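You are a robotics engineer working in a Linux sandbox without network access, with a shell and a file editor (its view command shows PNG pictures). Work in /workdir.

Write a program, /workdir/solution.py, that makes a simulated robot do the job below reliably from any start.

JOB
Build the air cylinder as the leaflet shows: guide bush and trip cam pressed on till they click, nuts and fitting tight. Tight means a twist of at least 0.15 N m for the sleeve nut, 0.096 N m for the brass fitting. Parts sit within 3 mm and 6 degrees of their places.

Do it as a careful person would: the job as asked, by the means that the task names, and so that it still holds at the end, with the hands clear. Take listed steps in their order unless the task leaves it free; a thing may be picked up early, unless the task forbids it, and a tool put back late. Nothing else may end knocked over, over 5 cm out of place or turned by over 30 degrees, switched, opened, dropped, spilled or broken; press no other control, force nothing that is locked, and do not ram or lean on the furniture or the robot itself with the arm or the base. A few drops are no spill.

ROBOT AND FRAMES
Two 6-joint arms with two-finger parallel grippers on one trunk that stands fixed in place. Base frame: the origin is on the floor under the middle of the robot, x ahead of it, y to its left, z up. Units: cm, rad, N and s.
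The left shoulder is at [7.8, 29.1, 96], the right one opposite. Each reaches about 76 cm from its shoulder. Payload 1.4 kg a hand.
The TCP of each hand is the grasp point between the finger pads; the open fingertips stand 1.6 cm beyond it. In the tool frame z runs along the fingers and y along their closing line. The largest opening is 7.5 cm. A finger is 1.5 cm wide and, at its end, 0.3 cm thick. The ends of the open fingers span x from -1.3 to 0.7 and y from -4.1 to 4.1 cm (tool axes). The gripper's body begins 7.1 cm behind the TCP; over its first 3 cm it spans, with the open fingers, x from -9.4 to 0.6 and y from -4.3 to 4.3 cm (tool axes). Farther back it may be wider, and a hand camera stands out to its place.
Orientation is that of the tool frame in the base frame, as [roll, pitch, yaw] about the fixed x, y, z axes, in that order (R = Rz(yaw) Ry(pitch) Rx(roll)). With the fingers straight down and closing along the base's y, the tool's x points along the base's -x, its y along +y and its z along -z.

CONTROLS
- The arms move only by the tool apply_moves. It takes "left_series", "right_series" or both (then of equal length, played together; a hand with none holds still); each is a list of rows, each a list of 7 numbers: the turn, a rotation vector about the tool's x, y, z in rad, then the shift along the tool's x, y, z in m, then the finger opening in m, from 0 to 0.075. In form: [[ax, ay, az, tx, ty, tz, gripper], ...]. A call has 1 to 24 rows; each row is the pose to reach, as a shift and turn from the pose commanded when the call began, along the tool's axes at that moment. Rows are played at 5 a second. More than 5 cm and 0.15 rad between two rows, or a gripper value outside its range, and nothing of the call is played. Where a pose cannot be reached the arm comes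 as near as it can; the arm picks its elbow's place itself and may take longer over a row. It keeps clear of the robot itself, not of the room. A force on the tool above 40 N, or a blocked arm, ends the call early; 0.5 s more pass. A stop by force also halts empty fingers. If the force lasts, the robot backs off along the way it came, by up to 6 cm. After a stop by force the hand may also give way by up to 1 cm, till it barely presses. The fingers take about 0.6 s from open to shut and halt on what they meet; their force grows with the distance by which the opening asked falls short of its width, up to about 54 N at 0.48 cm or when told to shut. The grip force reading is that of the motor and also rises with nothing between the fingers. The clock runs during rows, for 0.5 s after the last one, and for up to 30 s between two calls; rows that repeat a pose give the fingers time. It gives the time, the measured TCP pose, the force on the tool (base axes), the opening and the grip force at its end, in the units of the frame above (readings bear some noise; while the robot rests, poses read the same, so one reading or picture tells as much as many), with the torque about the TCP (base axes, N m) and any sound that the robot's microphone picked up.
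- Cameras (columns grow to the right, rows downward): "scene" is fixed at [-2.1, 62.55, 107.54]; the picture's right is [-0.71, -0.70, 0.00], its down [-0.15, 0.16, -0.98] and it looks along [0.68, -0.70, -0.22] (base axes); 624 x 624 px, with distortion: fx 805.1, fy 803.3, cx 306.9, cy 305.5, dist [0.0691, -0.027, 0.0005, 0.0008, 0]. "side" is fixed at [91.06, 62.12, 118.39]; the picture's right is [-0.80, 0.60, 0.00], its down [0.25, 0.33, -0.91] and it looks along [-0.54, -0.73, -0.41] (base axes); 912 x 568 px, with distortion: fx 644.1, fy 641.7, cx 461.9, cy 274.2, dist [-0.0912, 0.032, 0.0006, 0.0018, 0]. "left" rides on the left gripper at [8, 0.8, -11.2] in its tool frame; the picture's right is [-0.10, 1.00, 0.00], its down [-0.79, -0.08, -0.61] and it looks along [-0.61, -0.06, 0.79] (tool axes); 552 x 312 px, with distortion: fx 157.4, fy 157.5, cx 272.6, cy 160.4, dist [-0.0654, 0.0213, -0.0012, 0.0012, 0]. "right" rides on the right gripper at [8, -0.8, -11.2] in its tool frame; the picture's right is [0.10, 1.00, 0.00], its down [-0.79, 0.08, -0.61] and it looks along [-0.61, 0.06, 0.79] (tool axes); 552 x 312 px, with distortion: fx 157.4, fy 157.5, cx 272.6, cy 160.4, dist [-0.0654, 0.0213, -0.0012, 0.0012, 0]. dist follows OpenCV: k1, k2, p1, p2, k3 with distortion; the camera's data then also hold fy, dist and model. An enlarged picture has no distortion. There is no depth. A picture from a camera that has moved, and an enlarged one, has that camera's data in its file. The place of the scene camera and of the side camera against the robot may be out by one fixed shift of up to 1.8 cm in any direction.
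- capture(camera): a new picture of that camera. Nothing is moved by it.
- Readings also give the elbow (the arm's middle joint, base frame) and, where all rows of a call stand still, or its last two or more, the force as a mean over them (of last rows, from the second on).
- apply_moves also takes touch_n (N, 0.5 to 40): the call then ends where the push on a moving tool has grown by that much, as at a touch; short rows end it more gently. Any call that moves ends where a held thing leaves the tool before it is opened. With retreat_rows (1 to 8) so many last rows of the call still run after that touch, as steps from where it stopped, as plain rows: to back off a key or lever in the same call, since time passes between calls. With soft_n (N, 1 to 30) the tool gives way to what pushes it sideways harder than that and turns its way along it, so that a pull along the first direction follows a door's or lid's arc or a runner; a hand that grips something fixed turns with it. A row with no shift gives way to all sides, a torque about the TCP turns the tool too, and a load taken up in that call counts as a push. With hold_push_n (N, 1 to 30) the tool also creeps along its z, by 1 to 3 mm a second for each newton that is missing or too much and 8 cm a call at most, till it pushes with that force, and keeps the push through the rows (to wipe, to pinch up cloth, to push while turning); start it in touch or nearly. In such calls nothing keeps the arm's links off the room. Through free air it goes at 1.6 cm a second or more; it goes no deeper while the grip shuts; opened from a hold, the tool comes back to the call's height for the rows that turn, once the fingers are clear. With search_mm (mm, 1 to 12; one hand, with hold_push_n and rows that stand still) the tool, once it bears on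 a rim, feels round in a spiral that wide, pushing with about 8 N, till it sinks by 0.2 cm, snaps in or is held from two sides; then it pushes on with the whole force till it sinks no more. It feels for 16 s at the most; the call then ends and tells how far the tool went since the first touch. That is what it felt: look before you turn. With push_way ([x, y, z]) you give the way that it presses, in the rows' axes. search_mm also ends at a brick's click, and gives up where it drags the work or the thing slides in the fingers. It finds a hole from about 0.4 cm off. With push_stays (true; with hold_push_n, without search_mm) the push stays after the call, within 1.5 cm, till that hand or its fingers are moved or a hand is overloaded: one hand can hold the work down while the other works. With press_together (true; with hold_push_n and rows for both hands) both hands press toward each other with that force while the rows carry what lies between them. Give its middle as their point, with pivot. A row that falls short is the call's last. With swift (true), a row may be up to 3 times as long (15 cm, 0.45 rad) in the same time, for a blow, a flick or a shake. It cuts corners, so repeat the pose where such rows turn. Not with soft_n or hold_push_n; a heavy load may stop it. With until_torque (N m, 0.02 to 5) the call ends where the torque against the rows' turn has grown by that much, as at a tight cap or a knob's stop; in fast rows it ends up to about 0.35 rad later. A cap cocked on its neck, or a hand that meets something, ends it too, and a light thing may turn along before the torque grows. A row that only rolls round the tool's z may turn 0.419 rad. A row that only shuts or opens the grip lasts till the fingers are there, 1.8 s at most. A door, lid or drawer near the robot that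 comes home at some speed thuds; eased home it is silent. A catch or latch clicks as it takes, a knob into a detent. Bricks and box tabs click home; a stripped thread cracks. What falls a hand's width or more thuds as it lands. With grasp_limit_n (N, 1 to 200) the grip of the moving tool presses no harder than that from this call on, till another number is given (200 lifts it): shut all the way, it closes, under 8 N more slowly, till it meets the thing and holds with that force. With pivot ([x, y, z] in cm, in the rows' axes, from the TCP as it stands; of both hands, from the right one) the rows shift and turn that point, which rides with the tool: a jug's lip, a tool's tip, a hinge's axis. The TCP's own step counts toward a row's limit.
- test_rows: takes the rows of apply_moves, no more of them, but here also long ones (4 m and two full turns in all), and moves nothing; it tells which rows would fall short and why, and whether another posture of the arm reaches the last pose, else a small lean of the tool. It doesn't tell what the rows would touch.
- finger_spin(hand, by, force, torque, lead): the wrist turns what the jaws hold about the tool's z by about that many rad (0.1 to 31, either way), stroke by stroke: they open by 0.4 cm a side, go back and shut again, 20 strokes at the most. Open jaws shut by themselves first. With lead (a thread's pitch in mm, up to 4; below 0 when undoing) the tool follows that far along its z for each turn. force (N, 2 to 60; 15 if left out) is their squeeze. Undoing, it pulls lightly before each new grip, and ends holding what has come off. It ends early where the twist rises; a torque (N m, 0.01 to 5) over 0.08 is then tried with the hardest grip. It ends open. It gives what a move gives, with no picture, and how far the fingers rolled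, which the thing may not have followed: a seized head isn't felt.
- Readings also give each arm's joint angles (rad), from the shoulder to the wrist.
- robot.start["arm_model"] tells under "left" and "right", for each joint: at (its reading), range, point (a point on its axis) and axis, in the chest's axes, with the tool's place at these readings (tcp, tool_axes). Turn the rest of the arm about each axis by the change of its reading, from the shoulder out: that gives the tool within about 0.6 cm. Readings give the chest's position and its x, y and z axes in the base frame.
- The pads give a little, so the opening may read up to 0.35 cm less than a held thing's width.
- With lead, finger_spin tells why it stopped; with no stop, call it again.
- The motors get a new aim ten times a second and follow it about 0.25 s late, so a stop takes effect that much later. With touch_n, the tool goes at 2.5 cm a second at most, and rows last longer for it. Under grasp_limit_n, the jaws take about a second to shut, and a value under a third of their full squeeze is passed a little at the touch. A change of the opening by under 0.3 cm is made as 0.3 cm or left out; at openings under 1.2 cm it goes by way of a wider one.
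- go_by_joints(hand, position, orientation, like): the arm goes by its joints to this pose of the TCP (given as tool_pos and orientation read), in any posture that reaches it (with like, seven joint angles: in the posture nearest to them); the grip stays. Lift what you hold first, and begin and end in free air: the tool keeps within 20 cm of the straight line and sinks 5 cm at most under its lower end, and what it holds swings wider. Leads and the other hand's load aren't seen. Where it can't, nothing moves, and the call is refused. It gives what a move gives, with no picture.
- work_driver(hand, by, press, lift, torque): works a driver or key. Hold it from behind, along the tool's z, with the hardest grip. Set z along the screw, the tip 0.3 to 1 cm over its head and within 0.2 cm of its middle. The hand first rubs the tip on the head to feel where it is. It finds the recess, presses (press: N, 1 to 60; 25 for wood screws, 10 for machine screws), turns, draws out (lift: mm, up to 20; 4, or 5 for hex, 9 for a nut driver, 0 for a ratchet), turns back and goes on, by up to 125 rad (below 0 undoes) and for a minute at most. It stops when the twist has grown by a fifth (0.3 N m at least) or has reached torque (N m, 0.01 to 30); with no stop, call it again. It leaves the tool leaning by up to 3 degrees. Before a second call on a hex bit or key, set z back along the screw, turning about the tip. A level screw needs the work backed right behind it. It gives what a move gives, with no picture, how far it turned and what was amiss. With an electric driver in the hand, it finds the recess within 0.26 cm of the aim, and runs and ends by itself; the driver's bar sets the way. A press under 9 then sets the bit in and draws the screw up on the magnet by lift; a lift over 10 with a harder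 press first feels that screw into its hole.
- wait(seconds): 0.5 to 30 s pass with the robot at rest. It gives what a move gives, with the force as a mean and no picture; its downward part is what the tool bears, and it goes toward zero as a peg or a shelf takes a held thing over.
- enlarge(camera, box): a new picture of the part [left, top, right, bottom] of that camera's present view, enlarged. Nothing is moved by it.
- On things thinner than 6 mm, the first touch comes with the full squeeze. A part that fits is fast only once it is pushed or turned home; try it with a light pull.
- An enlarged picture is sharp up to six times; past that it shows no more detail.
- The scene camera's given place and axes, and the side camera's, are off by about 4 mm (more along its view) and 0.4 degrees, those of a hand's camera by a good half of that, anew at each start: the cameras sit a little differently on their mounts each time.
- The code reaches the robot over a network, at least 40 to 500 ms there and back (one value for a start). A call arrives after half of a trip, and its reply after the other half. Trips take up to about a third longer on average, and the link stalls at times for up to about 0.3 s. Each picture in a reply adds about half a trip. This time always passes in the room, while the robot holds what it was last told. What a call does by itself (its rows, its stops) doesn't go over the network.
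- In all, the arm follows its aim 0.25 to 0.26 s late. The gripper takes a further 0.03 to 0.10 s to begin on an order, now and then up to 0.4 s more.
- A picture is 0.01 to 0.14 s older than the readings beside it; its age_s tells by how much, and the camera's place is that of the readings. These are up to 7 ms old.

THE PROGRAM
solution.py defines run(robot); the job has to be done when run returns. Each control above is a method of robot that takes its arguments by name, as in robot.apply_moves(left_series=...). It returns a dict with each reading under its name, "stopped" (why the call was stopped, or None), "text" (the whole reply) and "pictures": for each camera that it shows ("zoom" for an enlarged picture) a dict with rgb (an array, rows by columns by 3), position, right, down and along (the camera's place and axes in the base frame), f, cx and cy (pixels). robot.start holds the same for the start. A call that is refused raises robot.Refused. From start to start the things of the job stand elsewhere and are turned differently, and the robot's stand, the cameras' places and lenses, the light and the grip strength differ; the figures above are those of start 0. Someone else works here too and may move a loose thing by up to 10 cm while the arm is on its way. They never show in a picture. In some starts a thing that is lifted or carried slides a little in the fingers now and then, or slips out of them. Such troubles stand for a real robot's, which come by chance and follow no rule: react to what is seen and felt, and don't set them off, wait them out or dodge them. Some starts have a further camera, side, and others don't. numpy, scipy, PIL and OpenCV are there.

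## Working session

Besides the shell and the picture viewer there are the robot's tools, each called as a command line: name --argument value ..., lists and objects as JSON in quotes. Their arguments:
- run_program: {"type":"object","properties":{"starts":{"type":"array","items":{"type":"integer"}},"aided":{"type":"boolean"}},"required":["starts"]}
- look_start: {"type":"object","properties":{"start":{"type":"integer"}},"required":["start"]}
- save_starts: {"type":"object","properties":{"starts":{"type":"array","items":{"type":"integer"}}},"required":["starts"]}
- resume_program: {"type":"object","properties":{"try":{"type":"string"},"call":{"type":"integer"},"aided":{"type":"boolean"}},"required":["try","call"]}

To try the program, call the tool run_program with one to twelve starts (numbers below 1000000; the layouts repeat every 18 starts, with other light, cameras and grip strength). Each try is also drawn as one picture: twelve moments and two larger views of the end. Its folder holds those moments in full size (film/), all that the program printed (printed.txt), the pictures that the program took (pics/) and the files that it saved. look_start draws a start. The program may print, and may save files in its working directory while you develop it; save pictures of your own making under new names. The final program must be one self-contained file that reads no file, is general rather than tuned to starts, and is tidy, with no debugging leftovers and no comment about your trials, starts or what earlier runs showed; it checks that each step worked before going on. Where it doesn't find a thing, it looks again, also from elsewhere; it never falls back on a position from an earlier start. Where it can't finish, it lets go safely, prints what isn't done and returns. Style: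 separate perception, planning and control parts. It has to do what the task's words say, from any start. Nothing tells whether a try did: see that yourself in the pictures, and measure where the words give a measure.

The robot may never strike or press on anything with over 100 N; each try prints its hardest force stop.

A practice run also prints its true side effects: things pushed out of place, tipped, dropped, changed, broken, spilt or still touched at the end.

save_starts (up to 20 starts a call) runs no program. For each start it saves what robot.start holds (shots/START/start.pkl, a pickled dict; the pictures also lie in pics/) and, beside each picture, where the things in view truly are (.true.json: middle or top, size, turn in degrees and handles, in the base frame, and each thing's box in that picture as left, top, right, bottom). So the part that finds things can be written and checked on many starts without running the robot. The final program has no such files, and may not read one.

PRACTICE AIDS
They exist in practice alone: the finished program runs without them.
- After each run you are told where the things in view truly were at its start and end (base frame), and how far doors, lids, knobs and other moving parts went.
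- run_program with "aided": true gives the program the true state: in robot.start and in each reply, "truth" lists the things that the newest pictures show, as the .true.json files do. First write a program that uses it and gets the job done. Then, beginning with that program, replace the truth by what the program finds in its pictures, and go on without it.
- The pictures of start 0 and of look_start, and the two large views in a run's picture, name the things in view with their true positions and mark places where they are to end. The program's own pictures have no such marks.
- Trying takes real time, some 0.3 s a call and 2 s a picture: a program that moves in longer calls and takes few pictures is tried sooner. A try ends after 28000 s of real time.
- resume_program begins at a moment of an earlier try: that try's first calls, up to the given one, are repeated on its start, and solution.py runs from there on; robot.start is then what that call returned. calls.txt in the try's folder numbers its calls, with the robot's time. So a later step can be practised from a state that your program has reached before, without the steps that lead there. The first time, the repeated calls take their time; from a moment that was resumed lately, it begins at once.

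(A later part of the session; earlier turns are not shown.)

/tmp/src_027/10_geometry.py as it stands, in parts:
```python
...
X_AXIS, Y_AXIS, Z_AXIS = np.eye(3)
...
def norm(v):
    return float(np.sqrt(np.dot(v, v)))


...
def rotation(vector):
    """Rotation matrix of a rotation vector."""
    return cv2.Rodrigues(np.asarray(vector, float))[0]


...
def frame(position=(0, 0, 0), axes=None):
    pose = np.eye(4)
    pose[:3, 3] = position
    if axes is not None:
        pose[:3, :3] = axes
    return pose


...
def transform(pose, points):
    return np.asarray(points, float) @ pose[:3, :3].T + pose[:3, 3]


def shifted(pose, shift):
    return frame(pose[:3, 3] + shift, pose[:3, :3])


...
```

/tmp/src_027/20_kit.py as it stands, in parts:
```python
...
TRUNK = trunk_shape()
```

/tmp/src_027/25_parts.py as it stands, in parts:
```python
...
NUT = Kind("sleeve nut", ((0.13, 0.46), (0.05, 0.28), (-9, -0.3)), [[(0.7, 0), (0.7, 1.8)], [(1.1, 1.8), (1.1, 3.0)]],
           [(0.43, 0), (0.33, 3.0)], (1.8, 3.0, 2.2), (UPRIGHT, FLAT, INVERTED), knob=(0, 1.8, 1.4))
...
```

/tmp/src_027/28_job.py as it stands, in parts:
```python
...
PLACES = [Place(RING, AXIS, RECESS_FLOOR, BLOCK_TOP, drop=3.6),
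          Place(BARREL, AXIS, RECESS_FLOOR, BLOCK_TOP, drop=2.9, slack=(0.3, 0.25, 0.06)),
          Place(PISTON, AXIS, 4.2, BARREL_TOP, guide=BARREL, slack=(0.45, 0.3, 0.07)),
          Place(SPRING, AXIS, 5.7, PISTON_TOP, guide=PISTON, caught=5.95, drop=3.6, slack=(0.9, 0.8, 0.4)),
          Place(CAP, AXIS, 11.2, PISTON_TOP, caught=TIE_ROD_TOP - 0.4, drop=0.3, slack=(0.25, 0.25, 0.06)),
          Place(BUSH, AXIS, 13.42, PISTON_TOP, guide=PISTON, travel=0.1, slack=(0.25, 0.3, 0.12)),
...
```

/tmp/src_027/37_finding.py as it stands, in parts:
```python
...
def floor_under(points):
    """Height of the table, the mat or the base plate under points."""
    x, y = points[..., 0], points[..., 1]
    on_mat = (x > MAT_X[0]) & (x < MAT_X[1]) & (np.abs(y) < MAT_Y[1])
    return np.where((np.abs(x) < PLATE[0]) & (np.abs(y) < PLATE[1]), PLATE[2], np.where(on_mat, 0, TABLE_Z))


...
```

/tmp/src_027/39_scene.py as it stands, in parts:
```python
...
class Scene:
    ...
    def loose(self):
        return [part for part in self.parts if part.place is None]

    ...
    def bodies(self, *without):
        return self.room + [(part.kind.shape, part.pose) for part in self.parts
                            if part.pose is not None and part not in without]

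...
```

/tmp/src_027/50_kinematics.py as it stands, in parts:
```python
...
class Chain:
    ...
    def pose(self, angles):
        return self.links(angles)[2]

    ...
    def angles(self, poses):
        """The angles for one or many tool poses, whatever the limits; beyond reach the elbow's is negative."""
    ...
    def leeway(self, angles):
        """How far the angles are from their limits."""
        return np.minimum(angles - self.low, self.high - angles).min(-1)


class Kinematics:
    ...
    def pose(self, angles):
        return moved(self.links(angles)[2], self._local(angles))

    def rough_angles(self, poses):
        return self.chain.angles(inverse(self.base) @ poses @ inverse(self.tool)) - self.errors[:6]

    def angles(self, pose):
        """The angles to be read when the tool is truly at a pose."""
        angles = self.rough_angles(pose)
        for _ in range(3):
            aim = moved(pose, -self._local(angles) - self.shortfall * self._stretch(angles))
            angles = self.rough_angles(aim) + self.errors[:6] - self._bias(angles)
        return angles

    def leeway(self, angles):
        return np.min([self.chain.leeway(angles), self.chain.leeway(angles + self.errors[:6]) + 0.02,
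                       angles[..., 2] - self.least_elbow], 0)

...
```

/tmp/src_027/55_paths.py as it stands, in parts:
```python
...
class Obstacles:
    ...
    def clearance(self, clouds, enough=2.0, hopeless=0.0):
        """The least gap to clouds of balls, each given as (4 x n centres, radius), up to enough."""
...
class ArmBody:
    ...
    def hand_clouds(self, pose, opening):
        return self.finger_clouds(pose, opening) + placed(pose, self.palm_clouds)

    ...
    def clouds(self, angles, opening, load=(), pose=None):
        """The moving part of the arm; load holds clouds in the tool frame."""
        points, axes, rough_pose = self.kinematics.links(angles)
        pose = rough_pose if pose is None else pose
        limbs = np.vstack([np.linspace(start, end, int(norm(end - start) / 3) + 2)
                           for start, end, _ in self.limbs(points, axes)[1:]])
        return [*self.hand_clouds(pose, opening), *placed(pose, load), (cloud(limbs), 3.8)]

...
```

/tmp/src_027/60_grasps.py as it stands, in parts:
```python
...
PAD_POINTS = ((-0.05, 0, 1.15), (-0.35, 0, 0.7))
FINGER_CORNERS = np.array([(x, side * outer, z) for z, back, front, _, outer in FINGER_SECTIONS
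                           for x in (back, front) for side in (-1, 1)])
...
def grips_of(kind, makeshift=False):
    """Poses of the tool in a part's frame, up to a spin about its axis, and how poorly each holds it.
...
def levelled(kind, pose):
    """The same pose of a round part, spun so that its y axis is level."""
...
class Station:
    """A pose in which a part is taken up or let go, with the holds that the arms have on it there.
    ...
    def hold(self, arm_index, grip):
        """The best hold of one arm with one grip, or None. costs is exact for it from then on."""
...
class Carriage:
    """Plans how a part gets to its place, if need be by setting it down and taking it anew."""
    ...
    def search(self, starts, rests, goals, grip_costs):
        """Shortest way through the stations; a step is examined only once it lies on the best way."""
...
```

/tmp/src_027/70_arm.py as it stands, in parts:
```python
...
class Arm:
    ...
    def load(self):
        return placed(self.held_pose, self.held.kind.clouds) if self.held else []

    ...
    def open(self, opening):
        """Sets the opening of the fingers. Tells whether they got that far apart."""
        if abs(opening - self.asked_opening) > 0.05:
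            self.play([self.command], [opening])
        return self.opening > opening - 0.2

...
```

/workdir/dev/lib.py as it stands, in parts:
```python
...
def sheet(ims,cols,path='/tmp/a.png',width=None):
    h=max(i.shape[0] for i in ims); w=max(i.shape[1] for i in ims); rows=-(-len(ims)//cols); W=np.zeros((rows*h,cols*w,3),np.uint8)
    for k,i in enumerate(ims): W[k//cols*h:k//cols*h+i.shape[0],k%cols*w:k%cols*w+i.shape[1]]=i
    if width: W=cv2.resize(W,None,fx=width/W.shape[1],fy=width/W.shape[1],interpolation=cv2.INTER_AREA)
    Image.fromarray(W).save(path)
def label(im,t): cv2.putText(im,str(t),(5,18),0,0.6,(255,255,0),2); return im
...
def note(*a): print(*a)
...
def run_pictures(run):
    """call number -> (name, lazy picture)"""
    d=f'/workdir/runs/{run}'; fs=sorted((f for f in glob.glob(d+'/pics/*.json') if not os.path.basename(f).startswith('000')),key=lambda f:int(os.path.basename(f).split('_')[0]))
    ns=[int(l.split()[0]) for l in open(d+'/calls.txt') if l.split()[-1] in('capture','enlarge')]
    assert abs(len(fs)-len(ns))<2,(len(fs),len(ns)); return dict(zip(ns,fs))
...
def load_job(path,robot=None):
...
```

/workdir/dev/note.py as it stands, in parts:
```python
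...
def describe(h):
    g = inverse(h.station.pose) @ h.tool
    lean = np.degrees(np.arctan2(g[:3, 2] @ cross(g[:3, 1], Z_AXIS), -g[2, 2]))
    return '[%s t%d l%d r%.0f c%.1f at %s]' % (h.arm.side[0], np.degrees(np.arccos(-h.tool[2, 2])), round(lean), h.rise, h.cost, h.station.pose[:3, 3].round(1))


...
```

```bash
cd /workdir && export OMP_NUM_THREADS=1; cat > /tmp/w122.py <<'E'
exec(open('/workdir/dev/lib.py').read())
run='027_start122'; P=run_pictures(run); T={int(l.split()[0]):float(l.split()[1]) for l in open(f'/workdir/runs/{run}/calls.txt')}
X=np.array([42.0,-16.2,88.3]); c=[]
for n,f in P.items():
    if T[n]<1500: continue
    p=json.load(open(f)); d=X-np.array(p['position']); z=d@p['along']
    if z<=0: continue
    u=p['cx']+p['f']*(d@p['right'])/z; v=p['cy']+p['f']*(d@p['down'])/z; im=Image.open(f[:-5]+'.png')
    facing=-(d[:2]/np.linalg.norm(d[:2]))@np.array([-.7,-.7])
    if 40<u<im.size[0]-40 and 40<v<im.size[1]-40 and p['f']/z>15 and facing>0.3: c.append((n,f,p['f']/z))
print(len(c),[(n,T[n]) for n,_,_ in c])
ims=[label(cv2.resize(np.array(Image.open(f[:-5]+'.png').convert('RGB')),(420,420)),T[n]) for n,f,_ in c[-6:]]
sheet(ims,3)
E
python3 /tmp/w122.py
```

```text
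24 [(947, 1553.0), (965, 1585.8), (971, 1589.9), (990, 1628.1), (995, 1634.0), (996, 1634.1), (1012, 1656.4), (1013, 1656.5), (1041, 1691.0), (1058, 1712.7), (1064, 1717.1), (1067, 1717.5), (1082, 1736.4), (1098, 1760.6), (1101, 1760.9), (1112, 1771.7), (1119, 1775.5), (1191, 1858.6), (1197, 1861.9), (1256, 1927.9), (1262, 1931.7), (1307, 1992.1), (1329, 2011.4), (1378, 2121.2)]
```

View /tmp/a.png

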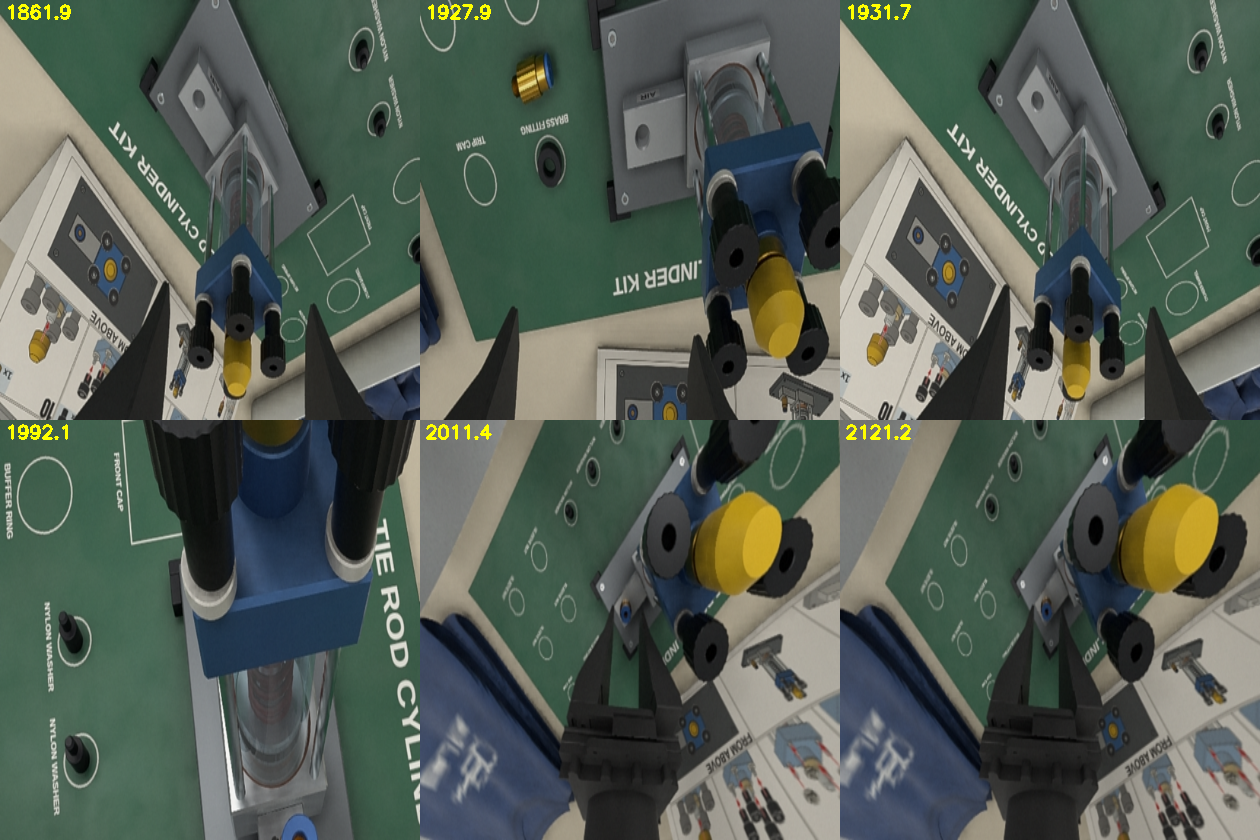

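```bash
cd /workdir && cat src/38_room.py; grep -n "def clears_trunk" -B2 -A14 src/*.py; grep -n "TRUNK" src/*.py | head; grep -n "^TABLE" -A3 src/20_kit.py; ls runs/026_start91 | head -50; grep -n "sleeve nut" runs/026_start91/log.txt | head -8 | cut -c1-330
```

```text
def fit_furniture(shape, guesses, views, occluders, information):
    """The pose of a large body, fitted to whole pictures from several first guesses."""
    def find_marks(pose, tolerance):
        return [marks for view in views
                for marks in body_marks(view, shape, pose, occluders, tolerance, pixel_spacing=12)]

    fits = sorted((align(guess, find_marks, (2.5, 1.5, 0.7), information) for guess in guesses),
                  key=lambda fit: -fit.share)
    return max((align(fit.pose, find_marks, (1.5, 1.0, 0.6, 0.35, 0.2), information) for fit in fits[:4]),
               key=lambda fit: fit.share)


def find_room(views, kit_origin):
    """The tray, the leaflet and the robot's trunk as bodies."""
    views = [view for view in views if view.distortion.any()]
    on_table, fixture = stiffness((3, 3, 0.05), (0.002, 0.002, 0.1)), [(FIXTURE, np.eye(4))]
    trunk = fit_furniture(TRUNK, [frame((x, 0, z) - kit_origin) for x in (-2, 0, 2) for z in (-1.5, 1.5)], views, [],
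                          stiffness(2, 0.001))
    tray = fit_furniture(TRAY, [frame((3, MAT_Y[1] + gap, 0)) for gap in (2.5, 4.5, 6.5)], views, [], on_table)
    stands = [frame((MAT_X[1] + gap, y, 0), rotation(Z_AXIS * turn))
              for gap in (3.5, 6, 8.5) for y in (-6, -3, 0, 3, 6) for turn in (-0.12, 0, 0.12)]
    leaflet = fit_furniture(LEAFLET, stands, views, fixture, on_table)
    note("room", *[(f.pose[:3, 3], round(f.share, 2), int(f.expected)) for f in (trunk, tray, leaflet)])
    return [(TRUNK, trunk.pose), (TRAY, tray.pose), (LEAFLET, leaflet.pose)]
src/55_paths.py-51-        return self.finger_clouds(pose, opening) + placed(pose, self.palm_clouds)
src/55_paths.py-52-
src/55_paths.py:53:    def clears_trunk(self, pose, opening):
src/55_paths.py-54-        """Whether the robot, which goes by its readings, will take the hand to be clear of its trunk at a pose."""
src/55_paths.py-55-        read_pose = self.kinematics.chain.pose(self.kinematics.angles(pose))
src/55_paths.py-56-        return self.OWN_BODY.clearance(self.hand_clouds(read_pose, opening), 0.7) > 0.6
src/55_paths.py-57-
src/55_paths.py-58-    @staticmethod
src/55_paths.py-59-    def limbs(points, axes):
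src/55_paths.py-60-        """Start, end and radius of the upper arm, the forearm, the neck and the wrist's motor."""
src/55_paths.py-61-        return [(points[1], points[2], 4.2), (points[2], points[3], 3.6), (points[3], points[4] - 4 * axes[4], 3.6),
src/55_paths.py-62-                (points[4] - 3 * axes[4], points[4] - 6.2 * axes[4], 3.6)]
src/55_paths.py-63-
src/55_paths.py-64-    def clouds(self, angles, opening, load=(), pose=None):
src/55_paths.py-65-        """The moving part of the arm; load holds clouds in the tool frame."""
src/55_paths.py-66-        points, axes, rough_pose = self.kinematics.links(angles)
src/55_paths.py-67-        pose = rough_pose if pose is None else pose
src/20_kit.py:82:TRUNK = trunk_shape()
src/38_room.py:19:    trunk = fit_furniture(TRUNK, [frame((x, 0, z) - kit_origin) for x in (-2, 0, 2) for z in (-1.5, 1.5)], views, [],
src/38_room.py:26:    return [(TRUNK, trunk.pose), (TRAY, tray.pose), (LEAFLET, leaflet.pose)]
src/55_paths.py:38:    OWN_BODY = Obstacles([(TRUNK, np.eye(4))])
70:TABLE = Shape().add_box((TABLE_FRONT, 45), (-65, 68), (-4, TABLE_Z), edges=False)
71-SHIRTS = Shape().add_box((-22, 15), (-61, -30), (TABLE_Z, 3.6), edges=False)
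72-
73-
calls.txt
film
film.png
fits
log.txt
pics
printed.txt
replies.pkl
solution.py
state_0_0.pkl
state_10_536.pkl
state_11_574.pkl
state_12_661.pkl
state_13_753.pkl
state_14_915.pkl
state_15_997.pkl
state_16_1023.pkl
state_17_1052.pkl
state_18_1080.pkl
state_19_1107.pkl
state_1_56.pkl
state_20_1128.pkl
state_21_1151.pkl
state_22_1173.pkl
state_23_1199.pkl
state_24_1199.pkl
state_25_1256.pkl
state_26_1378.pkl
state_27_1378.pkl
state_2_104.pkl
state_3_163.pkl
state_4_199.pkl
state_5_259.pkl
state_6_357.pkl
state_7_413.pkl
state_8_453.pkl
state_9_489.pkl
survey_325.pkl
survey_838.pkl
trace.txt
32: 340   56 #56 find sleeve nut False [(1.0, [-21.3, 2.5, 0.2], [0.2, -1.0, 0.0]), (0.91, [8.7, -24.8, 1.1], [1.0, -0.2, 0.0]), (1.05, [-1.6, -14.1, 1.1], [-1.0, 0.2, -0.0]), (0.97, [-12.1, -13.6, 1.1], [-0.5, -0.8, 0.0])]
224:1447  469 #325 check sleeve nut merit 0.98 n 695 [ -1.565 -13.834   1.088]
225:1447  469 #325 check sleeve nut merit 0.98 n 369 [-21.343   2.468   0.228]
226:1447  469 #325 check sleeve nut merit 1.00 n 497 [-12.335 -13.425   1.061]
227:1451  469 #325 check sleeve nut merit 0.92 n 605 [  8.77  -24.492   1.066]
395:2662  918 #574 STEP 11 screw on a sleeve nut
397:2662  918 #574 misfit sleeve nut 63.55 
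398:2662  918 #574 PLAN sleeve nut 0.5 [l t50 l-40 r2 c0.1 at [ -1.6 -14.1   1.1]] [l t40 l-40 r2 c0.2 at [ 2.2  2.2 15.7]]
```

```bash
cd /workdir && export OMP_NUM_THREADS=1 OPENBLAS_NUM_THREADS=1; sed -n 1,57p src/55_paths.py; sed -n 60,82p src/20_kit.py; grep -n "NUT =" -A4 src/25_parts.py; grep -n "def describe" -A6 dev/note.py; cat > /tmp/p91.py <<'E'
exec(open('/workdir/dev/lib.py').read())
import re
src=open('/workdir/dev/note.py').read(); exec(re.search(r'def describe.*?(?=\ndef )',src,re.S).group(0))
job=load_job('/workdir/runs/026_start91/state_13_753.pkl')[0]
sc=job.scene; part=min((p for p in sc.loose() if p.kind is NUT),key=lambda p:p.pose[0,3]); place=[p for p in PLACES if p.kind is NUT][2]
print(part.pose, [b[1][:3,3] for b in sc.room], job.surveyor.kit_origin)
E
python3 /tmp/p91.py
```

```text
# =============================================================================================
# Planning: clearance and paths
# =============================================================================================

class Obstacles:
    """Bodies, given as (shape, pose), that a moving arm has to keep clear of."""

    def __init__(self, bodies):
        self.bodies, self.planes, boxes = bodies, [], []
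        for shape, pose in bodies:
            for hull in shape.hulls:
                normals, corners = hull.normals @ pose[:3, :3].T, transform(pose, hull.corners)
                self.planes.append(np.c_[normals, hull.offsets - normals @ pose[:3, 3]].astype(np.float32))
                boxes.append((corners.min(0), corners.max(0)))
        self.low, self.high = np.array(boxes).transpose(1, 0, 2)

    def clearance(self, clouds, enough=2.0, hopeless=0.0):
        """The least gap to clouds of balls, each given as (4 x n centres, radius), up to enough."""
        for centres, radius in clouds:
            gaps = np.maximum(self.low - centres[:3].max(1), centres[:3].min(1) - self.high).max(1) - radius
            for index in np.argsort(gaps):
                if gaps[index] >= enough or enough < hopeless:
                    break
                enough = min(enough, float((self.planes[index] @ centres).max(0).min()) - radius)
        return enough


class ArmBody:
    """The room that one arm takes up."""

    FINGER_CLOUDS = {side: [(cloud([p for p in finger.skin(0.3) if p[2] > -2.4]), 0.0),
                            (cloud([p for p in finger.skin(0.75) if p[2] < -2.2]), 0.2)]
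                     for side, finger in FINGERS.items()}
    PALM_CLOUD = (cloud([p for p in PALM.skin(0.75) if p[2] > -10.9]), 0.2)
    MOTOR_CLOUD = (cloud([(-4.4, 0, z) for z in (-11, -13, -15, -17)]), 3.1)
    OWN_BODY = Obstacles([(TRUNK, np.eye(4))])

    def __init__(self, kinematics, camera_offset):
        self.kinematics, self.camera_arm = kinematics, camera_arm_shape(camera_offset)
        self.palm_clouds = [self.PALM_CLOUD, (cloud(self.camera_arm.skin(0.75)), 0.35), self.MOTOR_CLOUD]

    @classmethod
    def finger_clouds(cls, pose, opening):
        fingers = [placed(pose @ frame((0, side * opening / 2, 0)), clouds)
                   for side, clouds in cls.FINGER_CLOUDS.items()]
        return list(itertools.chain(*zip(*fingers)))

    def hand_clouds(self, pose, opening):
        return self.finger_clouds(pose, opening) + placed(pose, self.palm_clouds)

    def clears_trunk(self, pose, opening):
        """Whether the robot, which goes by its readings, will take the hand to be clear of its trunk at a pose."""
        read_pose = self.kinematics.chain.pose(self.kinematics.angles(pose))
        return self.OWN_BODY.clearance(self.hand_clouds(read_pose, opening), 0.7) > 0.6

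    """The leaflet on its stand; the origin is at the middle of its lower edge."""
    corners = [(0, -21, -0.5), (0, 21, -0.5), (14.5, 21, 25.7), (14.5, -21, 25.7)]
    leaflet = Shape().add_hull(corners + [(x, y, TABLE_Z) for x in (0, 17) for y in (-21, 21)])
    leaflet.lines = [(corners[i], corners[i - 1]) for i in range(4)]
    return leaflet


PATTERN, BLOCKS, FIXTURE = printed_pattern(), blocks_shape(), fixture_shape()
TRAY, LEAFLET = tray_shape(), leaflet_shape()
MAT = Shape().add_box(MAT_X, MAT_Y, (TABLE_Z, 0))
TABLE = Shape().add_box((TABLE_FRONT, 45), (-65, 68), (-4, TABLE_Z), edges=False)
SHIRTS = Shape().add_box((-22, 15), (-61, -30), (TABLE_Z, 3.6), edges=False)


def trunk_shape():
    """The robot's own body, in the base frame."""
    trunk = Shape().add_box((-7, 16.3), (-43, 43), (79.4, 85.7)).add_box((-6, 5), (-5, 5), (85.7, 170), edges=False)
    for side in (-1, 1):
        trunk.add_round([(4.0, 85.7), (4.0, 101)], (7.8, 29.1 * side), edges=False, sides=10)
    return trunk


TRUNK = trunk_shape()
78:NUT = Kind("sleeve nut", ((0.13, 0.46), (0.05, 0.28), (-9, -0.3)), [[(0.7, 0), (0.7, 1.8)], [(1.1, 1.8), (1.1, 3.0)]],
79-           [(0.43, 0), (0.33, 3.0)], (1.8, 3.0, 2.2), (UPRIGHT, FLAT, INVERTED), knob=(0, 1.8, 1.4))
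80-CAM = Kind("trip cam", ((0.44, 0.66), (-9, -0.55), (-0.3, 9)), [[(1.2, 0), (1.2, 1.6), (0.7, 2.4)]], [(0.75, 0)],
81-           (0, 1.6, 2.4), (UPRIGHT, FLAT))
82-FITTING = Kind("brass fitting", BRASS, [[(0.45, 0), (0.45, 0.7)], [(0.9, 0.7), (0.9, 2.3)], [(0.75, 2.3), (0.75, 3.0)],
92:def describe(h):
93-    g = inverse(h.station.pose) @ h.tool
94-    lean = np.degrees(np.arctan2(g[:3, 2] @ cross(g[:3, 1], Z_AXIS), -g[2, 2]))
95-    return '[%s t%d l%d r%.0f c%.1f at %s]' % (h.arm.side[0], np.degrees(np.arccos(-h.tool[2, 2])), round(lean), h.rise, h.cost, h.station.pose[:3, 3].round(1))
96-
97-
98-def view_dict(v):
[[  0.001   0.986   0.169 -21.337]
 [ -0.02    0.169  -0.985   2.461]
 [ -1.     -0.003   0.02    0.225]
 [  0.      0.      0.      1.   ]] [array([0., 0., 0.]), array([0., 0., 0.]), array([-39.237,   3.848, -74.742]), array([ 3.014, 32.905,  0.015]), array([19.061,  3.116,  0.204])] [39. -5. 74.]
```

```bash
cd /workdir && export OMP_NUM_THREADS=1 OPENBLAS_NUM_THREADS=1; cat >> /tmp/p91.py <<'E'
arms=job.rig.arms; rng=np.random.default_rng(int(sys.argv[1]))
base_room=list(sc.room)
def starts_ok(pose,lift,makeshift):
    car=Carriage(place,arms,sc.bodies(part)); grips,gc=grips_of(NUT,makeshift)
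    st=Station(NUT,shifted(levelled(NUT,pose),Z_AXIS*lift),arms,car.room,grips)
    cand=np.argwhere(np.isfinite(st.costs)); H=[]
    for a,g in cand:
        h=st.hold(a,g)
        if h: H.append((h.cost+gc[g],h))
    return len(cand),len(H),(describe(min(H,key=lambda x:x[0])[1]) if H else '')
for dx,tz,tx in eval(sys.argv[2]):
    sc.room=[(s,shifted(p,[tx,0,tz])) if s is TRUNK else (s,p) for s,p in base_room]
    pose=shifted(part.pose,[dx,0,0]); t=time.time()
    print('dx',dx,'trunk x',tx,'z',tz,[starts_ok(pose,l,m) for l,m in ((0,False),(.25,False),(.25,True))],'%.0fs'%(time.time()-t),flush=True)
E
(timeout 250 python3 /tmp/p91.py 0 "[(0,0,0),(-.2,0,0),(-.4,0,0),(-.8,0,0)]" | tail -n +5 > /tmp/o1 &) ; timeout 250 python3 /tmp/p91.py 1 "[(0,0,.3),(0,0,.6),(0,.5,0),(.4,0,0)]" | tail -n +5; sleep 3; cat /tmp/o1; grep -h " room " runs/02[3-6]_start*/log.txt | cut -c1-110 | head -30
```

```text
dx 0 trunk x 0.3 z 0 [(4, 0, ''), (65, 0, ''), (421, 3, '[r t18 l0 r16 c2.4 at [-21.3   2.5   0.5]]')] 2s
dx 0 trunk x 0.6 z 0 [(4, 2, '[l t15 l-178 r2 c4.2 at [-21.3   2.5   0.2]]'), (65, 2, '[r t15 l-178 r2 c4.4 at [-21.3   2.5   0.5]]'), (421, 6, '[r t15 l-178 r2 c4.4 at [-21.3   2.5   0.5]]')] 1s
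dx 0 trunk x 0 z 0.5 [(4, 0, ''), (65, 0, ''), (421, 2, '[r t18 l0 r16 c1.2 at [-21.3   2.5   0.5]]')] 1s
dx 0.4 trunk x 0 z 0 [(3, 2, '[r t15 l-178 r16 c0.0 at [-20.9   2.5   0.2]]'), (64, 2, '[r t15 l-178 r16 c0.0 at [-20.9   2.5   0.5]]'), (400, 6, '[r t15 l-178 r16 c0.0 at [-20.9   2.5   0.5]]')] 1s
dx 0 trunk x 0 z 0 [(4, 0, ''), (65, 0, ''), (421, 1, '[r t18 l0 r16 c1.2 at [-21.3   2.5   0.5]]')] 2s
dx -0.2 trunk x 0 z 0 [(4, 0, ''), (66, 0, ''), (442, 0, '')] 1s
dx -0.4 trunk x 0 z 0 [(4, 0, ''), (66, 0, ''), (479, 0, '')] 1s
dx -0.8 trunk x 0 z 0 [(68, 0, ''), (135, 0, ''), (796, 0, '')] 1s
 105   66 #54 room (array([-59.424,  -0.833, -74.635]), 0.7, 859) (array([ 2.854, 32.647,  0.142]), 0.64, 420)
 112   56 #56 room (array([-39.467,   3.828, -74.67 ]), 0.64, 1177) (array([ 2.981, 32.88 ,  0.002]), 0.79, 37
  78   50 #54 room (array([-54.21 ,   3.76 , -74.723]), 0.73, 893) (array([ 2.978, 32.865,  0.036]), 0.81, 513
  88   60 #57 room (array([-54.321,  -0.889, -74.719]), 0.71, 915) (array([ 2.975, 32.9  ,  0.021]), 0.82, 495
 107   59 #53 room (array([-59.08 ,  13.99 , -74.781]), 0.68, 963) (array([ 2.998, 32.872,  0.044]), 0.79, 543
 103   55 #54 room (array([-55.039,  -6.326, -75.224]), 0.54, 734) (array([ 2.984, 32.649,  0.087]), 0.68, 455
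 116   48 #56 room (array([-49.308,  -0.646, -74.722]), 0.6, 1126) (array([ 2.967, 32.94 ,  0.052]), 0.74, 426
  90   45 #56 room (array([-44.291,   8.683, -74.763]), 0.7, 1237) (array([ 2.968, 32.956, -0.016]), 0.78, 388
 121   47 #54 room (array([-59.169,  -0.883, -74.731]), 0.7, 1043) (array([ 2.953, 32.862,  0.022]), 0.8, 560)
 172   69 #52 room (array([-54.271,  -5.475, -74.642]), 0.76, 453) (array([ 2.91 , 32.696,  0.208]), 0.68, 410
 154   49 #55 room (array([-39.508,   4.22 , -74.676]), 0.58, 1141) (array([ 2.951, 32.929,  0.001]), 0.79, 45
 110   48 #54 room (array([-54.276,   3.8  , -74.742]), 0.74, 958) (array([ 2.967, 32.896,  0.03 ]), 0.77, 433
 156   57 #56 room (array([-49.241,   4.145, -74.738]), 0.71, 636) (array([ 3.01 , 32.945, -0.016]), 0.77, 513
 190   58 #54 room (array([-54.241,   3.742, -74.735]), 0.78, 745) (array([ 2.972, 32.87 ,  0.012]), 0.79, 465
 165   58 #55 room (array([-54.3  ,  -0.857, -74.731]), 0.76, 856) (array([ 2.994, 32.891,  0.039]), 0.76, 474
 132   62 #54 room (array([-59.188,  13.807, -74.76 ]), 0.75, 964) (array([ 3.025, 32.872,  0.026]), 0.75, 520
 160   54 #51 room (array([-44.306,  13.785, -74.729]), 0.73, 965) (array([ 3.01 , 32.808,  0.073]), 0.74, 372
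 107   45 #56 room (array([-44.338,  -0.8  , -74.699]), 0.69, 1344) (array([ 2.963, 32.898,  0.01 ]), 0.83, 41
 162   49 #53 room (array([-49.39 ,  13.825, -74.723]), 0.68, 889) (array([ 2.978, 32.915, -0.023]), 0.79, 347
 165   53 #55 room (array([-54.293,  -1.016, -74.682]), 0.73, 791) (array([ 3.026, 32.815,  0.106]), 0.7, 508)
 119   52 #55 room (array([-54.206,  -5.855, -74.748]), 0.71, 700) (array([ 2.977, 32.982, -0.035]), 0.74, 444
 143   67 #57 room (array([-39.357,   4.202, -74.697]), 0.64, 1358) (array([ 2.978, 32.883,  0.049]), 0.79, 30
 107   48 #56 room (array([-54.154,   4.268, -74.745]), 0.78, 609) (array([ 2.996, 32.873,  0.014]), 0.8, 608)
  75   45 #54 room (array([-44.326,   4.294, -74.713]), 0.67, 823) (array([ 2.961, 32.879, -0.011]), 0.79, 372
 111   50 #55 room (array([-44.414,  14.2  , -74.696]), 0.71, 1303) (array([ 3.013, 32.847,  0.067]), 0.77, 39
  99   46 #56 room (array([-44.304,  -0.673, -74.731]), 0.71, 1185) (array([ 2.902, 32.612,  0.155]), 0.69, 47
 118   52 #55 room (array([-44.342,  13.54 , -74.784]), 0.62, 1245) (array([ 3.03, 32.87,  0.04]), 0.79, 385) 
 124   50 #56 room (array([-49.33 ,  13.915, -74.716]), 0.82, 750) (array([ 2.965, 32.881, -0.003]), 0.76, 431
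 164   50 #55 room (array([-59.185,  -0.771, -74.755]), 0.8, 553) (array([ 3.008, 32.893,  0.052]), 0.73, 574)
 185   56 #56 room (array([-39.237,   3.848, -74.742]), 0.67, 1034) (array([ 3.014, 32.905,  0.015]), 0.76, 41
```

```bash
cd /workdir && export OMP_NUM_THREADS=1 OPENBLAS_NUM_THREADS=1; sed -n 1,22p src/27_hand.py; grep -n "MAT_X\b.*=\|TABLE_Z.*=" src/20_kit.py | head -3; grep -n "SPINS\|spins" src/25_parts.py; head -6 /tmp/p91.py > /tmp/p92.py; sed -i '$d' /tmp/p92.py; cat >> /tmp/p92.py <<'E'
arms=job.rig.arms
car=Carriage(place,arms,sc.bodies(part))
for dx in (0,-.3):
  pose=levelled(NUT,shifted(part.pose,[dx,0,0]))
  for side in (-1,1):
    axes=rotation(X_AXIS*side*np.pi/2)
    for pad in (PAD_POINTS[0],(-0.05,0,1.45)):
      for spin in np.radians(np.arange(0,360,7.5)):
        tool=pose@frame(axes=rotation(Z_AXIS*spin))@frame(-axes@pad,axes)
        if tool[2,2]>-0.6 or tool[0,2]>0.05: continue
        fing=FINGER_CORNERS+2.0*np.sign(FINGER_CORNERS)*Y_AXIS; c=transform(tool,fing); fl=(c[:,2]-floor_under(c)).min()
        out=[]
        for arm in arms:
            lee=arm.kinematics.leeway(arm.kinematics.rough_angles(tool))
            if lee<0: out.append('%s lee %.2f'%(arm.side[0],lee)); continue
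            rp=arm.kinematics.chain.pose(arm.kinematics.angles(tool))
            out.append('%s lee %.2f room %.2f arm %.2f own %s'%(arm.side[0],lee,car.room.clearance(arm.body.hand_clouds(tool,3.7),2,-5),car.room.clearance(arm.body.clouds(arm.kinematics.rough_angles(shifted(tool,Z_AXIS*2.5)),3.7,pose=shifted(tool,Z_AXIS*2.5)),2,-5),np.round([arm.body.OWN_BODY.clearance(arm.body.hand_clouds(shifted(rp,Z_AXIS*z),3.7),3,-5) for z in (0,1.25,2.5)],2)))
        if any('room' in o for o in out): print(dx,'pad',pad[2],'tilt %.0f'%np.degrees(np.arccos(-tool[2,2])),'toolx',tool[:3,0].round(1),'floor %.2f'%fl,*out,sep=' | ')
E
python3 /tmp/p92.py
```

```text
# The hand in its tool frame. A finger's section is (z, back x, front x, inner y, outer y), with y
# counted outward from the pad.
FINGER_SECTIONS = [(1.6, -0.6, 0.49, 0.0, 0.29), (0.0, -2.03, 0.5, 0.01, 0.57), (-1.12, -3.04, 0.5, 0.09, 0.77),
                   (-2.3, -4.09, 0.5, 0.15, 1.26), (-3.7, -5.9, 0.55, 0.22, 2.0), (-4.9, -9.3, 0.6, 0.28, 2.65),
                   (-6.7, -9.3, 0.6, 0.3, 2.7)]
FINGERTIP, FULL_OPENING = 1.6, 7.5


def finger_shape(side):
    """A finger, with the edges that make its outline for the hand's own camera."""
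    finger = Shape()
    levels = [[(back, side * inner, z), (front, side * outer, z), (front, side * inner, z), (back, side * outer, z)]
              for z, back, front, inner, outer in FINGER_SECTIONS]
    for low, high in zip(levels, levels[1:]):
        finger.add_hull(low + high)
    finger.lines = [(low[i], high[i]) for low, high in zip(levels[:3], levels[1:]) for i in (0, 1)]
    finger.lines += [(levels[0][2], levels[0][0]), (levels[0][2], levels[0][1])]
    return finger


6:MAT_X, MAT_Y, TABLE_Z, TABLE_FRONT = (-20.0, 13.0), (-28.0, 28.0), -0.8, -23.8
52:    tray = Shape().add_box((-22.6, 22.6), (0, 30), (TABLE_Z, 5.2), edges=False)
70:TABLE = Shape().add_box((TABLE_FRONT, 45), (-65, 68), (-4, TABLE_Z), edges=False)
16:    SPINS = np.radians(np.arange(0, 360, 15))
28:        self.spins = self.SPINS if self.round else self.SPINS[::6]
0 | pad | 1.15 | tilt 53 | toolx | [-0.6 -0.1  0.8] | floor -3.52 | l lee 0.37 room -0.43 arm -4.11 own [2.45 1.74 1.04] | r lee 0.04 room -0.43 arm -0.49 own [2.36 1.65 1.01]
0 | pad | 1.15 | tilt 45 | toolx | [-0.7 -0.1  0.7] | floor -2.13 | l lee 0.51 room -0.27 arm -3.43 own [2.23 1.6  0.98] | r lee 0.20 room -0.27 arm -0.29 own [2.19 1.59 0.95]
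0 | pad | 1.15 | tilt 38 | toolx | [-0.8 -0.1  0.6] | floor -0.70 | l lee 0.64 room -0.59 arm -3.19 own [2.02 1.45 0.92] | r lee 0.36 room -0.59 arm 0.33 own [2.01 1.5  0.94]
0 | pad | 1.15 | tilt 30 | toolx | [-0.9 -0.1  0.5] | floor 0.18 | l lee 0.74 room -0.15 arm -1.57 own [1.71 1.32 0.87] | r lee 0.50 room -0.15 arm 0.49 own [1.73 1.33 0.91]
0 | pad | 1.15 | tilt 23 | toolx | [-0.9 -0.1  0.4] | floor 0.35 | l lee 0.83 room 0.47 arm 0.51 own [1.32 1.11 0.78] | r lee 0.63 room 0.47 arm 0.97 own [1.43 1.22 0.88]
0 | pad | 1.15 | tilt 15 | toolx | [-1.  -0.2  0.3] | floor 0.40 | l lee 0.91 room 1.12 arm 0.83 own [0.91 0.89 0.66] | r lee 0.76 room 1.12 arm 0.83 own [1.03 1.03 0.79]
0 | pad | 1.15 | tilt 8 | toolx | [-1.  -0.2  0.1] | floor 0.46 | l lee 0.88 room 0.65 arm 0.64 own [0.49 0.49 0.49] | r lee 0.87 room 0.65 arm 0.64 own [0.54 0.54 0.54]
0 | pad | 1.15 | tilt 1 | toolx | [-1.  -0.2  0. ] | floor 0.53 | l lee 0.81 room -0.16 arm -0.16 own [-0.28 -0.28 -0.28] | r lee 0.98 room -0.16 arm -0.16 own [-0.24 -0.24 -0.24]
0 | pad | 1.45 | tilt 53 | toolx | [-0.6 -0.1  0.8] | floor -3.34 | l lee 0.35 room -0.24 arm -3.95 own [2.45 1.74 1.05] | r lee 0.02 room -0.24 arm -0.52 own [2.36 1.68 1.04]
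0 | pad | 1.45 | tilt 45 | toolx | [-0.7 -0.1  0.7] | floor -1.92 | l lee 0.50 room -0.48 arm -3.60 own [2.23 1.6  0.99] | r lee 0.19 room -0.48 arm -0.48 own [2.2  1.58 0.98]
0 | pad | 1.45 | tilt 38 | toolx | [-0.8 -0.1  0.6] | floor -0.46 | l lee 0.63 room -0.47 arm -3.38 own [2.03 1.47 0.94] | r lee 0.35 room -0.47 arm 0.51 own [1.97 1.53 1.01]
0 | pad | 1.45 | tilt 30 | toolx | [-0.9 -0.1  0.5] | floor 0.44 | l lee 0.73 room -0.10 arm -1.54 own [1.74 1.32 0.84] | r lee 0.49 room -0.10 arm 0.45 own [1.74 1.35 0.97]
0 | pad | 1.45 | tilt 23 | toolx | [-0.9 -0.1  0.4] | floor 0.63 | l lee 0.82 room 0.74 arm 0.40 own [1.43 1.1  0.76] | r lee 0.62 room 0.74 arm 0.96 own [1.54 1.21 0.89]
0 | pad | 1.45 | tilt 15 | toolx | [-1.  -0.2  0.3] | floor 0.69 | l lee 0.90 room 1.19 arm 0.85 own [0.99 0.93 0.68] | r lee 0.75 room 1.19 arm 0.85 own [1.11 1.03 0.8 ]
0 | pad | 1.45 | tilt 8 | toolx | [-1.  -0.2  0.1] | floor 0.76 | l lee 0.88 room 0.68 arm 0.68 own [0.53 0.53 0.53] | r lee 0.86 room 0.68 arm 0.68 own [0.58 0.58 0.58]
0 | pad | 1.45 | tilt 1 | toolx | [-1.  -0.2  0. ] | floor 0.83 | l lee 0.81 room -0.16 arm -0.16 own [-0.28 -0.28 -0.27] | r lee 0.97 room -0.16 arm -0.16 own [-0.24 -0.24 -0.24]
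0 | pad | 1.15 | tilt 30 | toolx | [ 0.9  0.1 -0.5] | floor 0.32 | l lee 0.09 room -2.62 arm -1.67 own [-3.   -2.23 -2.03] | r lee -0.28
0 | pad | 1.15 | tilt 23 | toolx | [ 0.9  0.1 -0.4] | floor 0.36 | l lee 0.18 room -3.23 arm -2.44 own [-3.27 -2.94 -2.43] | r lee -0.19
0 | pad | 1.15 | tilt 15 | toolx | [ 1.   0.2 -0.3] | floor 0.41 | l lee 0.27 room -3.35 arm -3.07 own [-3.34 -3.24 -3.06] | r lee -0.11
0 | pad | 1.15 | tilt 8 | toolx | [ 1.   0.2 -0.1] | floor 0.46 | l lee 0.34 room -3.33 arm -3.35 own [-3.34 -3.35 -3.35] | r lee -0.03
0 | pad | 1.15 | tilt 1 | toolx | [ 1.   0.2 -0. ] | floor 0.53 | l lee 0.42 room -3.31 arm -3.34 own [-3.35 -3.35 -3.35] | r lee 0.05 room -3.31 arm -3.34 own [-3.35 -3.34 -3.34]
0 | pad | 1.45 | tilt 30 | toolx | [ 0.9  0.1 -0.5] | floor 0.58 | l lee 0.08 room -2.40 arm -1.53 own [-2.85 -1.99 -1.85] | r lee -0.28
0 | pad | 1.45 | tilt 23 | toolx | [ 0.9  0.1 -0.4] | floor 0.63 | l lee 0.18 room -3.33 arm -2.24 own [-3.32 -2.82 -2.32] | r lee -0.19
0 | pad | 1.45 | tilt 15 | toolx | [ 1.   0.2 -0.3] | floor 0.69 | l lee 0.26 room -3.34 arm -2.78 own [-3.34 -3.22 -2.98] | r lee -0.11
0 | pad | 1.45 | tilt 8 | toolx | [ 1.   0.2 -0.1] | floor 0.76 | l lee 0.34 room -3.34 arm -3.31 own [-3.35 -3.33 -3.19] | r lee -0.03
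0 | pad | 1.45 | tilt 1 | toolx | [ 1.   0.2 -0. ] | floor 0.83 | l lee 0.42 room -3.35 arm -3.35 own [-3.22 -3.35 -3.33] | r lee 0.05 room -3.35 arm -3.35 own [-3.29 -3.35 -3.32]
-0.3 | pad | 1.15 | tilt 53 | toolx | [-0.6 -0.1  0.8] | floor -3.52 | l lee 0.38 room -0.48 arm -4.10 own [2.3  1.6  0.91] | r lee 0.05 room -0.48 arm -0.49 own [2.23 1.57 0.86]
-0.3 | pad | 1.15 | tilt 45 | toolx | [-0.7 -0.1  0.7] | floor -2.13 | l lee 0.52 room -0.36 arm -3.15 own [2.04 1.43 0.82] | r lee 0.22 room -0.36 arm -0.41 own [1.99 1.4  0.86]
-0.3 | pad | 1.15 | tilt 38 | toolx | [-0.8 -0.1  0.6] | floor -0.70 | l lee 0.65 room -0.43 arm -2.87 own [1.77 1.27 0.73] | r lee 0.37 room -0.43 arm 0.27 own [1.83 1.31 0.76]
-0.3 | pad | 1.15 | tilt 30 | toolx | [-0.9 -0.1  0.5] | floor 0.18 | l lee 0.75 room -0.25 arm -1.25 own [1.41 1.1  0.66] | r lee 0.51 room -0.25 arm 0.80 own [1.51 1.18 0.73]
-0.3 | pad | 1.15 | tilt 23 | toolx | [-0.9 -0.1  0.4] | floor 0.35 | l lee 0.84 room 0.47 arm 0.75 own [1.02 0.86 0.58] | r lee 0.64 room 0.47 arm 0.75 own [1.13 0.98 0.67]
-0.3 | pad | 1.15 | tilt 15 | toolx | [-1.  -0.2  0.3] | floor 0.40 | l lee 0.92 room 0.82 arm 0.60 own [0.62 0.6  0.41] | r lee 0.76 room 0.82 arm 0.60 own [0.73 0.73 0.55]
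-0.3 | pad | 1.15 | tilt 8 | toolx | [-1.  -0.2  0.1] | floor 0.46 | l lee 0.87 room 0.35 arm 0.34 own [0.19 0.18 0.18] | r lee 0.88 room 0.35 arm 0.34 own [0.25 0.25 0.25]
-0.3 | pad | 1.15 | tilt 1 | toolx | [-1.  -0.2  0. ] | floor 0.53 | l lee 0.80 room -0.46 arm -0.46 own [-0.58 -0.58 -0.57] | r lee 0.98 room -0.46 arm -0.46 own [-0.54 -0.54 -0.54]
-0.3 | pad | 1.45 | tilt 53 | toolx | [-0.6 -0.1  0.8] | floor -3.34 | l lee 0.37 room -0.44 arm -3.94 own [2.3  1.6  0.95] | r lee 0.04 room -0.44 arm -0.45 own [2.23 1.59 0.95]
-0.3 | pad | 1.45 | tilt 45 | toolx | [-0.7 -0.1  0.7] | floor -1.92 | l lee 0.51 room -0.26 arm -3.33 own [2.04 1.43 0.86] | r lee 0.20 room -0.26 arm -0.21 own [2.   1.41 0.85]
-0.3 | pad | 1.45 | tilt 38 | toolx | [-0.8 -0.1  0.6] | floor -0.46 | l lee 0.64 room -0.47 arm -3.06 own [1.8  1.28 0.76] | r lee 0.36 room -0.47 arm 0.51 own [1.83 1.3  0.76]
-0.3 | pad | 1.45 | tilt 30 | toolx | [-0.9 -0.1  0.5] | floor 0.44 | l lee 0.74 room -0.14 arm -1.30 own [1.56 1.11 0.64] | r lee 0.50 room -0.14 arm 0.65 own [1.58 1.18 0.72]
-0.3 | pad | 1.45 | tilt 23 | toolx | [-0.9 -0.1  0.4] | floor 0.63 | l lee 0.83 room 0.72 arm 0.70 own [1.13 0.92 0.55] | r lee 0.63 room 0.72 arm 0.72 own [1.24 0.96 0.66]
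-0.3 | pad | 1.45 | tilt 15 | toolx | [-1.  -0.2  0.3] | floor 0.69 | l lee 0.91 room 0.89 arm 0.59 own [0.68 0.66 0.43] | r lee 0.75 room 0.89 arm 0.59 own [0.81 0.81 0.57]
-0.3 | pad | 1.45 | tilt 8 | toolx | [-1.  -0.2  0.1] | floor 0.76 | l lee 0.87 room 0.38 arm 0.38 own [0.23 0.22 0.22] | r lee 0.86 room 0.38 arm 0.38 own [0.29 0.29 0.29]
-0.3 | pad | 1.45 | tilt 1 | toolx | [-1.  -0.2  0. ] | floor 0.83 | l lee 0.80 room -0.46 arm -0.46 own [-0.58 -0.58 -0.57] | r lee 0.97 room -0.46 arm -0.46 own [-0.54 -0.54 -0.52]
-0.3 | pad | 1.15 | tilt 30 | toolx | [ 0.9  0.1 -0.5] | floor 0.32 | l lee 0.10 room -2.85 arm -1.96 own [-3.14 -2.44 -2.11] | r lee -0.27
-0.3 | pad | 1.15 | tilt 23 | toolx | [ 0.9  0.1 -0.4] | floor 0.36 | l lee 0.19 room -3.23 arm -2.62 own [-3.33 -3.24 -2.73] | r lee -0.18
-0.3 | pad | 1.15 | tilt 15 | toolx | [ 1.   0.2 -0.3] | floor 0.41 | l lee 0.27 room -3.35 arm -3.07 own [-3.34 -3.25 -3.34] | r lee -0.10
-0.3 | pad | 1.15 | tilt 8 | toolx | [ 1.   0.2 -0.1] | floor 0.46 | l lee 0.35 room -3.33 arm -3.35 own [-3.34 -3.35 -3.35] | r lee -0.02
-0.3 | pad | 1.15 | tilt 1 | toolx | [ 1.   0.2 -0. ] | floor 0.53 | l lee 0.43 room -3.31 arm -3.34 own [-3.35 -3.34 -3.35] | r lee 0.06 room -3.31 arm -3.34 own [-3.35 -3.34 -3.35]
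-0.3 | pad | 1.45 | tilt 30 | toolx | [ 0.9  0.1 -0.5] | floor 0.58 | l lee 0.09 room -2.70 arm -1.80 own [-2.95 -2.29 -1.9 ] | r lee -0.27
-0.3 | pad | 1.45 | tilt 23 | toolx | [ 0.9  0.1 -0.4] | floor 0.63 | l lee 0.19 room -3.33 arm -2.34 own [-3.33 -3.11 -2.62] | r lee -0.18
-0.3 | pad | 1.45 | tilt 15 | toolx | [ 1.   0.2 -0.3] | floor 0.69 | l lee 0.27 room -3.34 arm -2.88 own [-3.34 -3.22 -3.07] | r lee -0.10
-0.3 | pad | 1.45 | tilt 8 | toolx | [ 1.   0.2 -0.1] | floor 0.76 | l lee 0.35 room -3.34 arm -3.31 own [-3.35 -3.33 -3.19] | r lee -0.02
-0.3 | pad | 1.45 | tilt 1 | toolx | [ 1.   0.2 -0. ] | floor 0.83 | l lee 0.42 room -3.35 arm -3.35 own [-3.21 -3.35 -3.34] | r lee 0.06 room -3.35 arm -3.35 own [-3.29 -3.35 -3.32]
```

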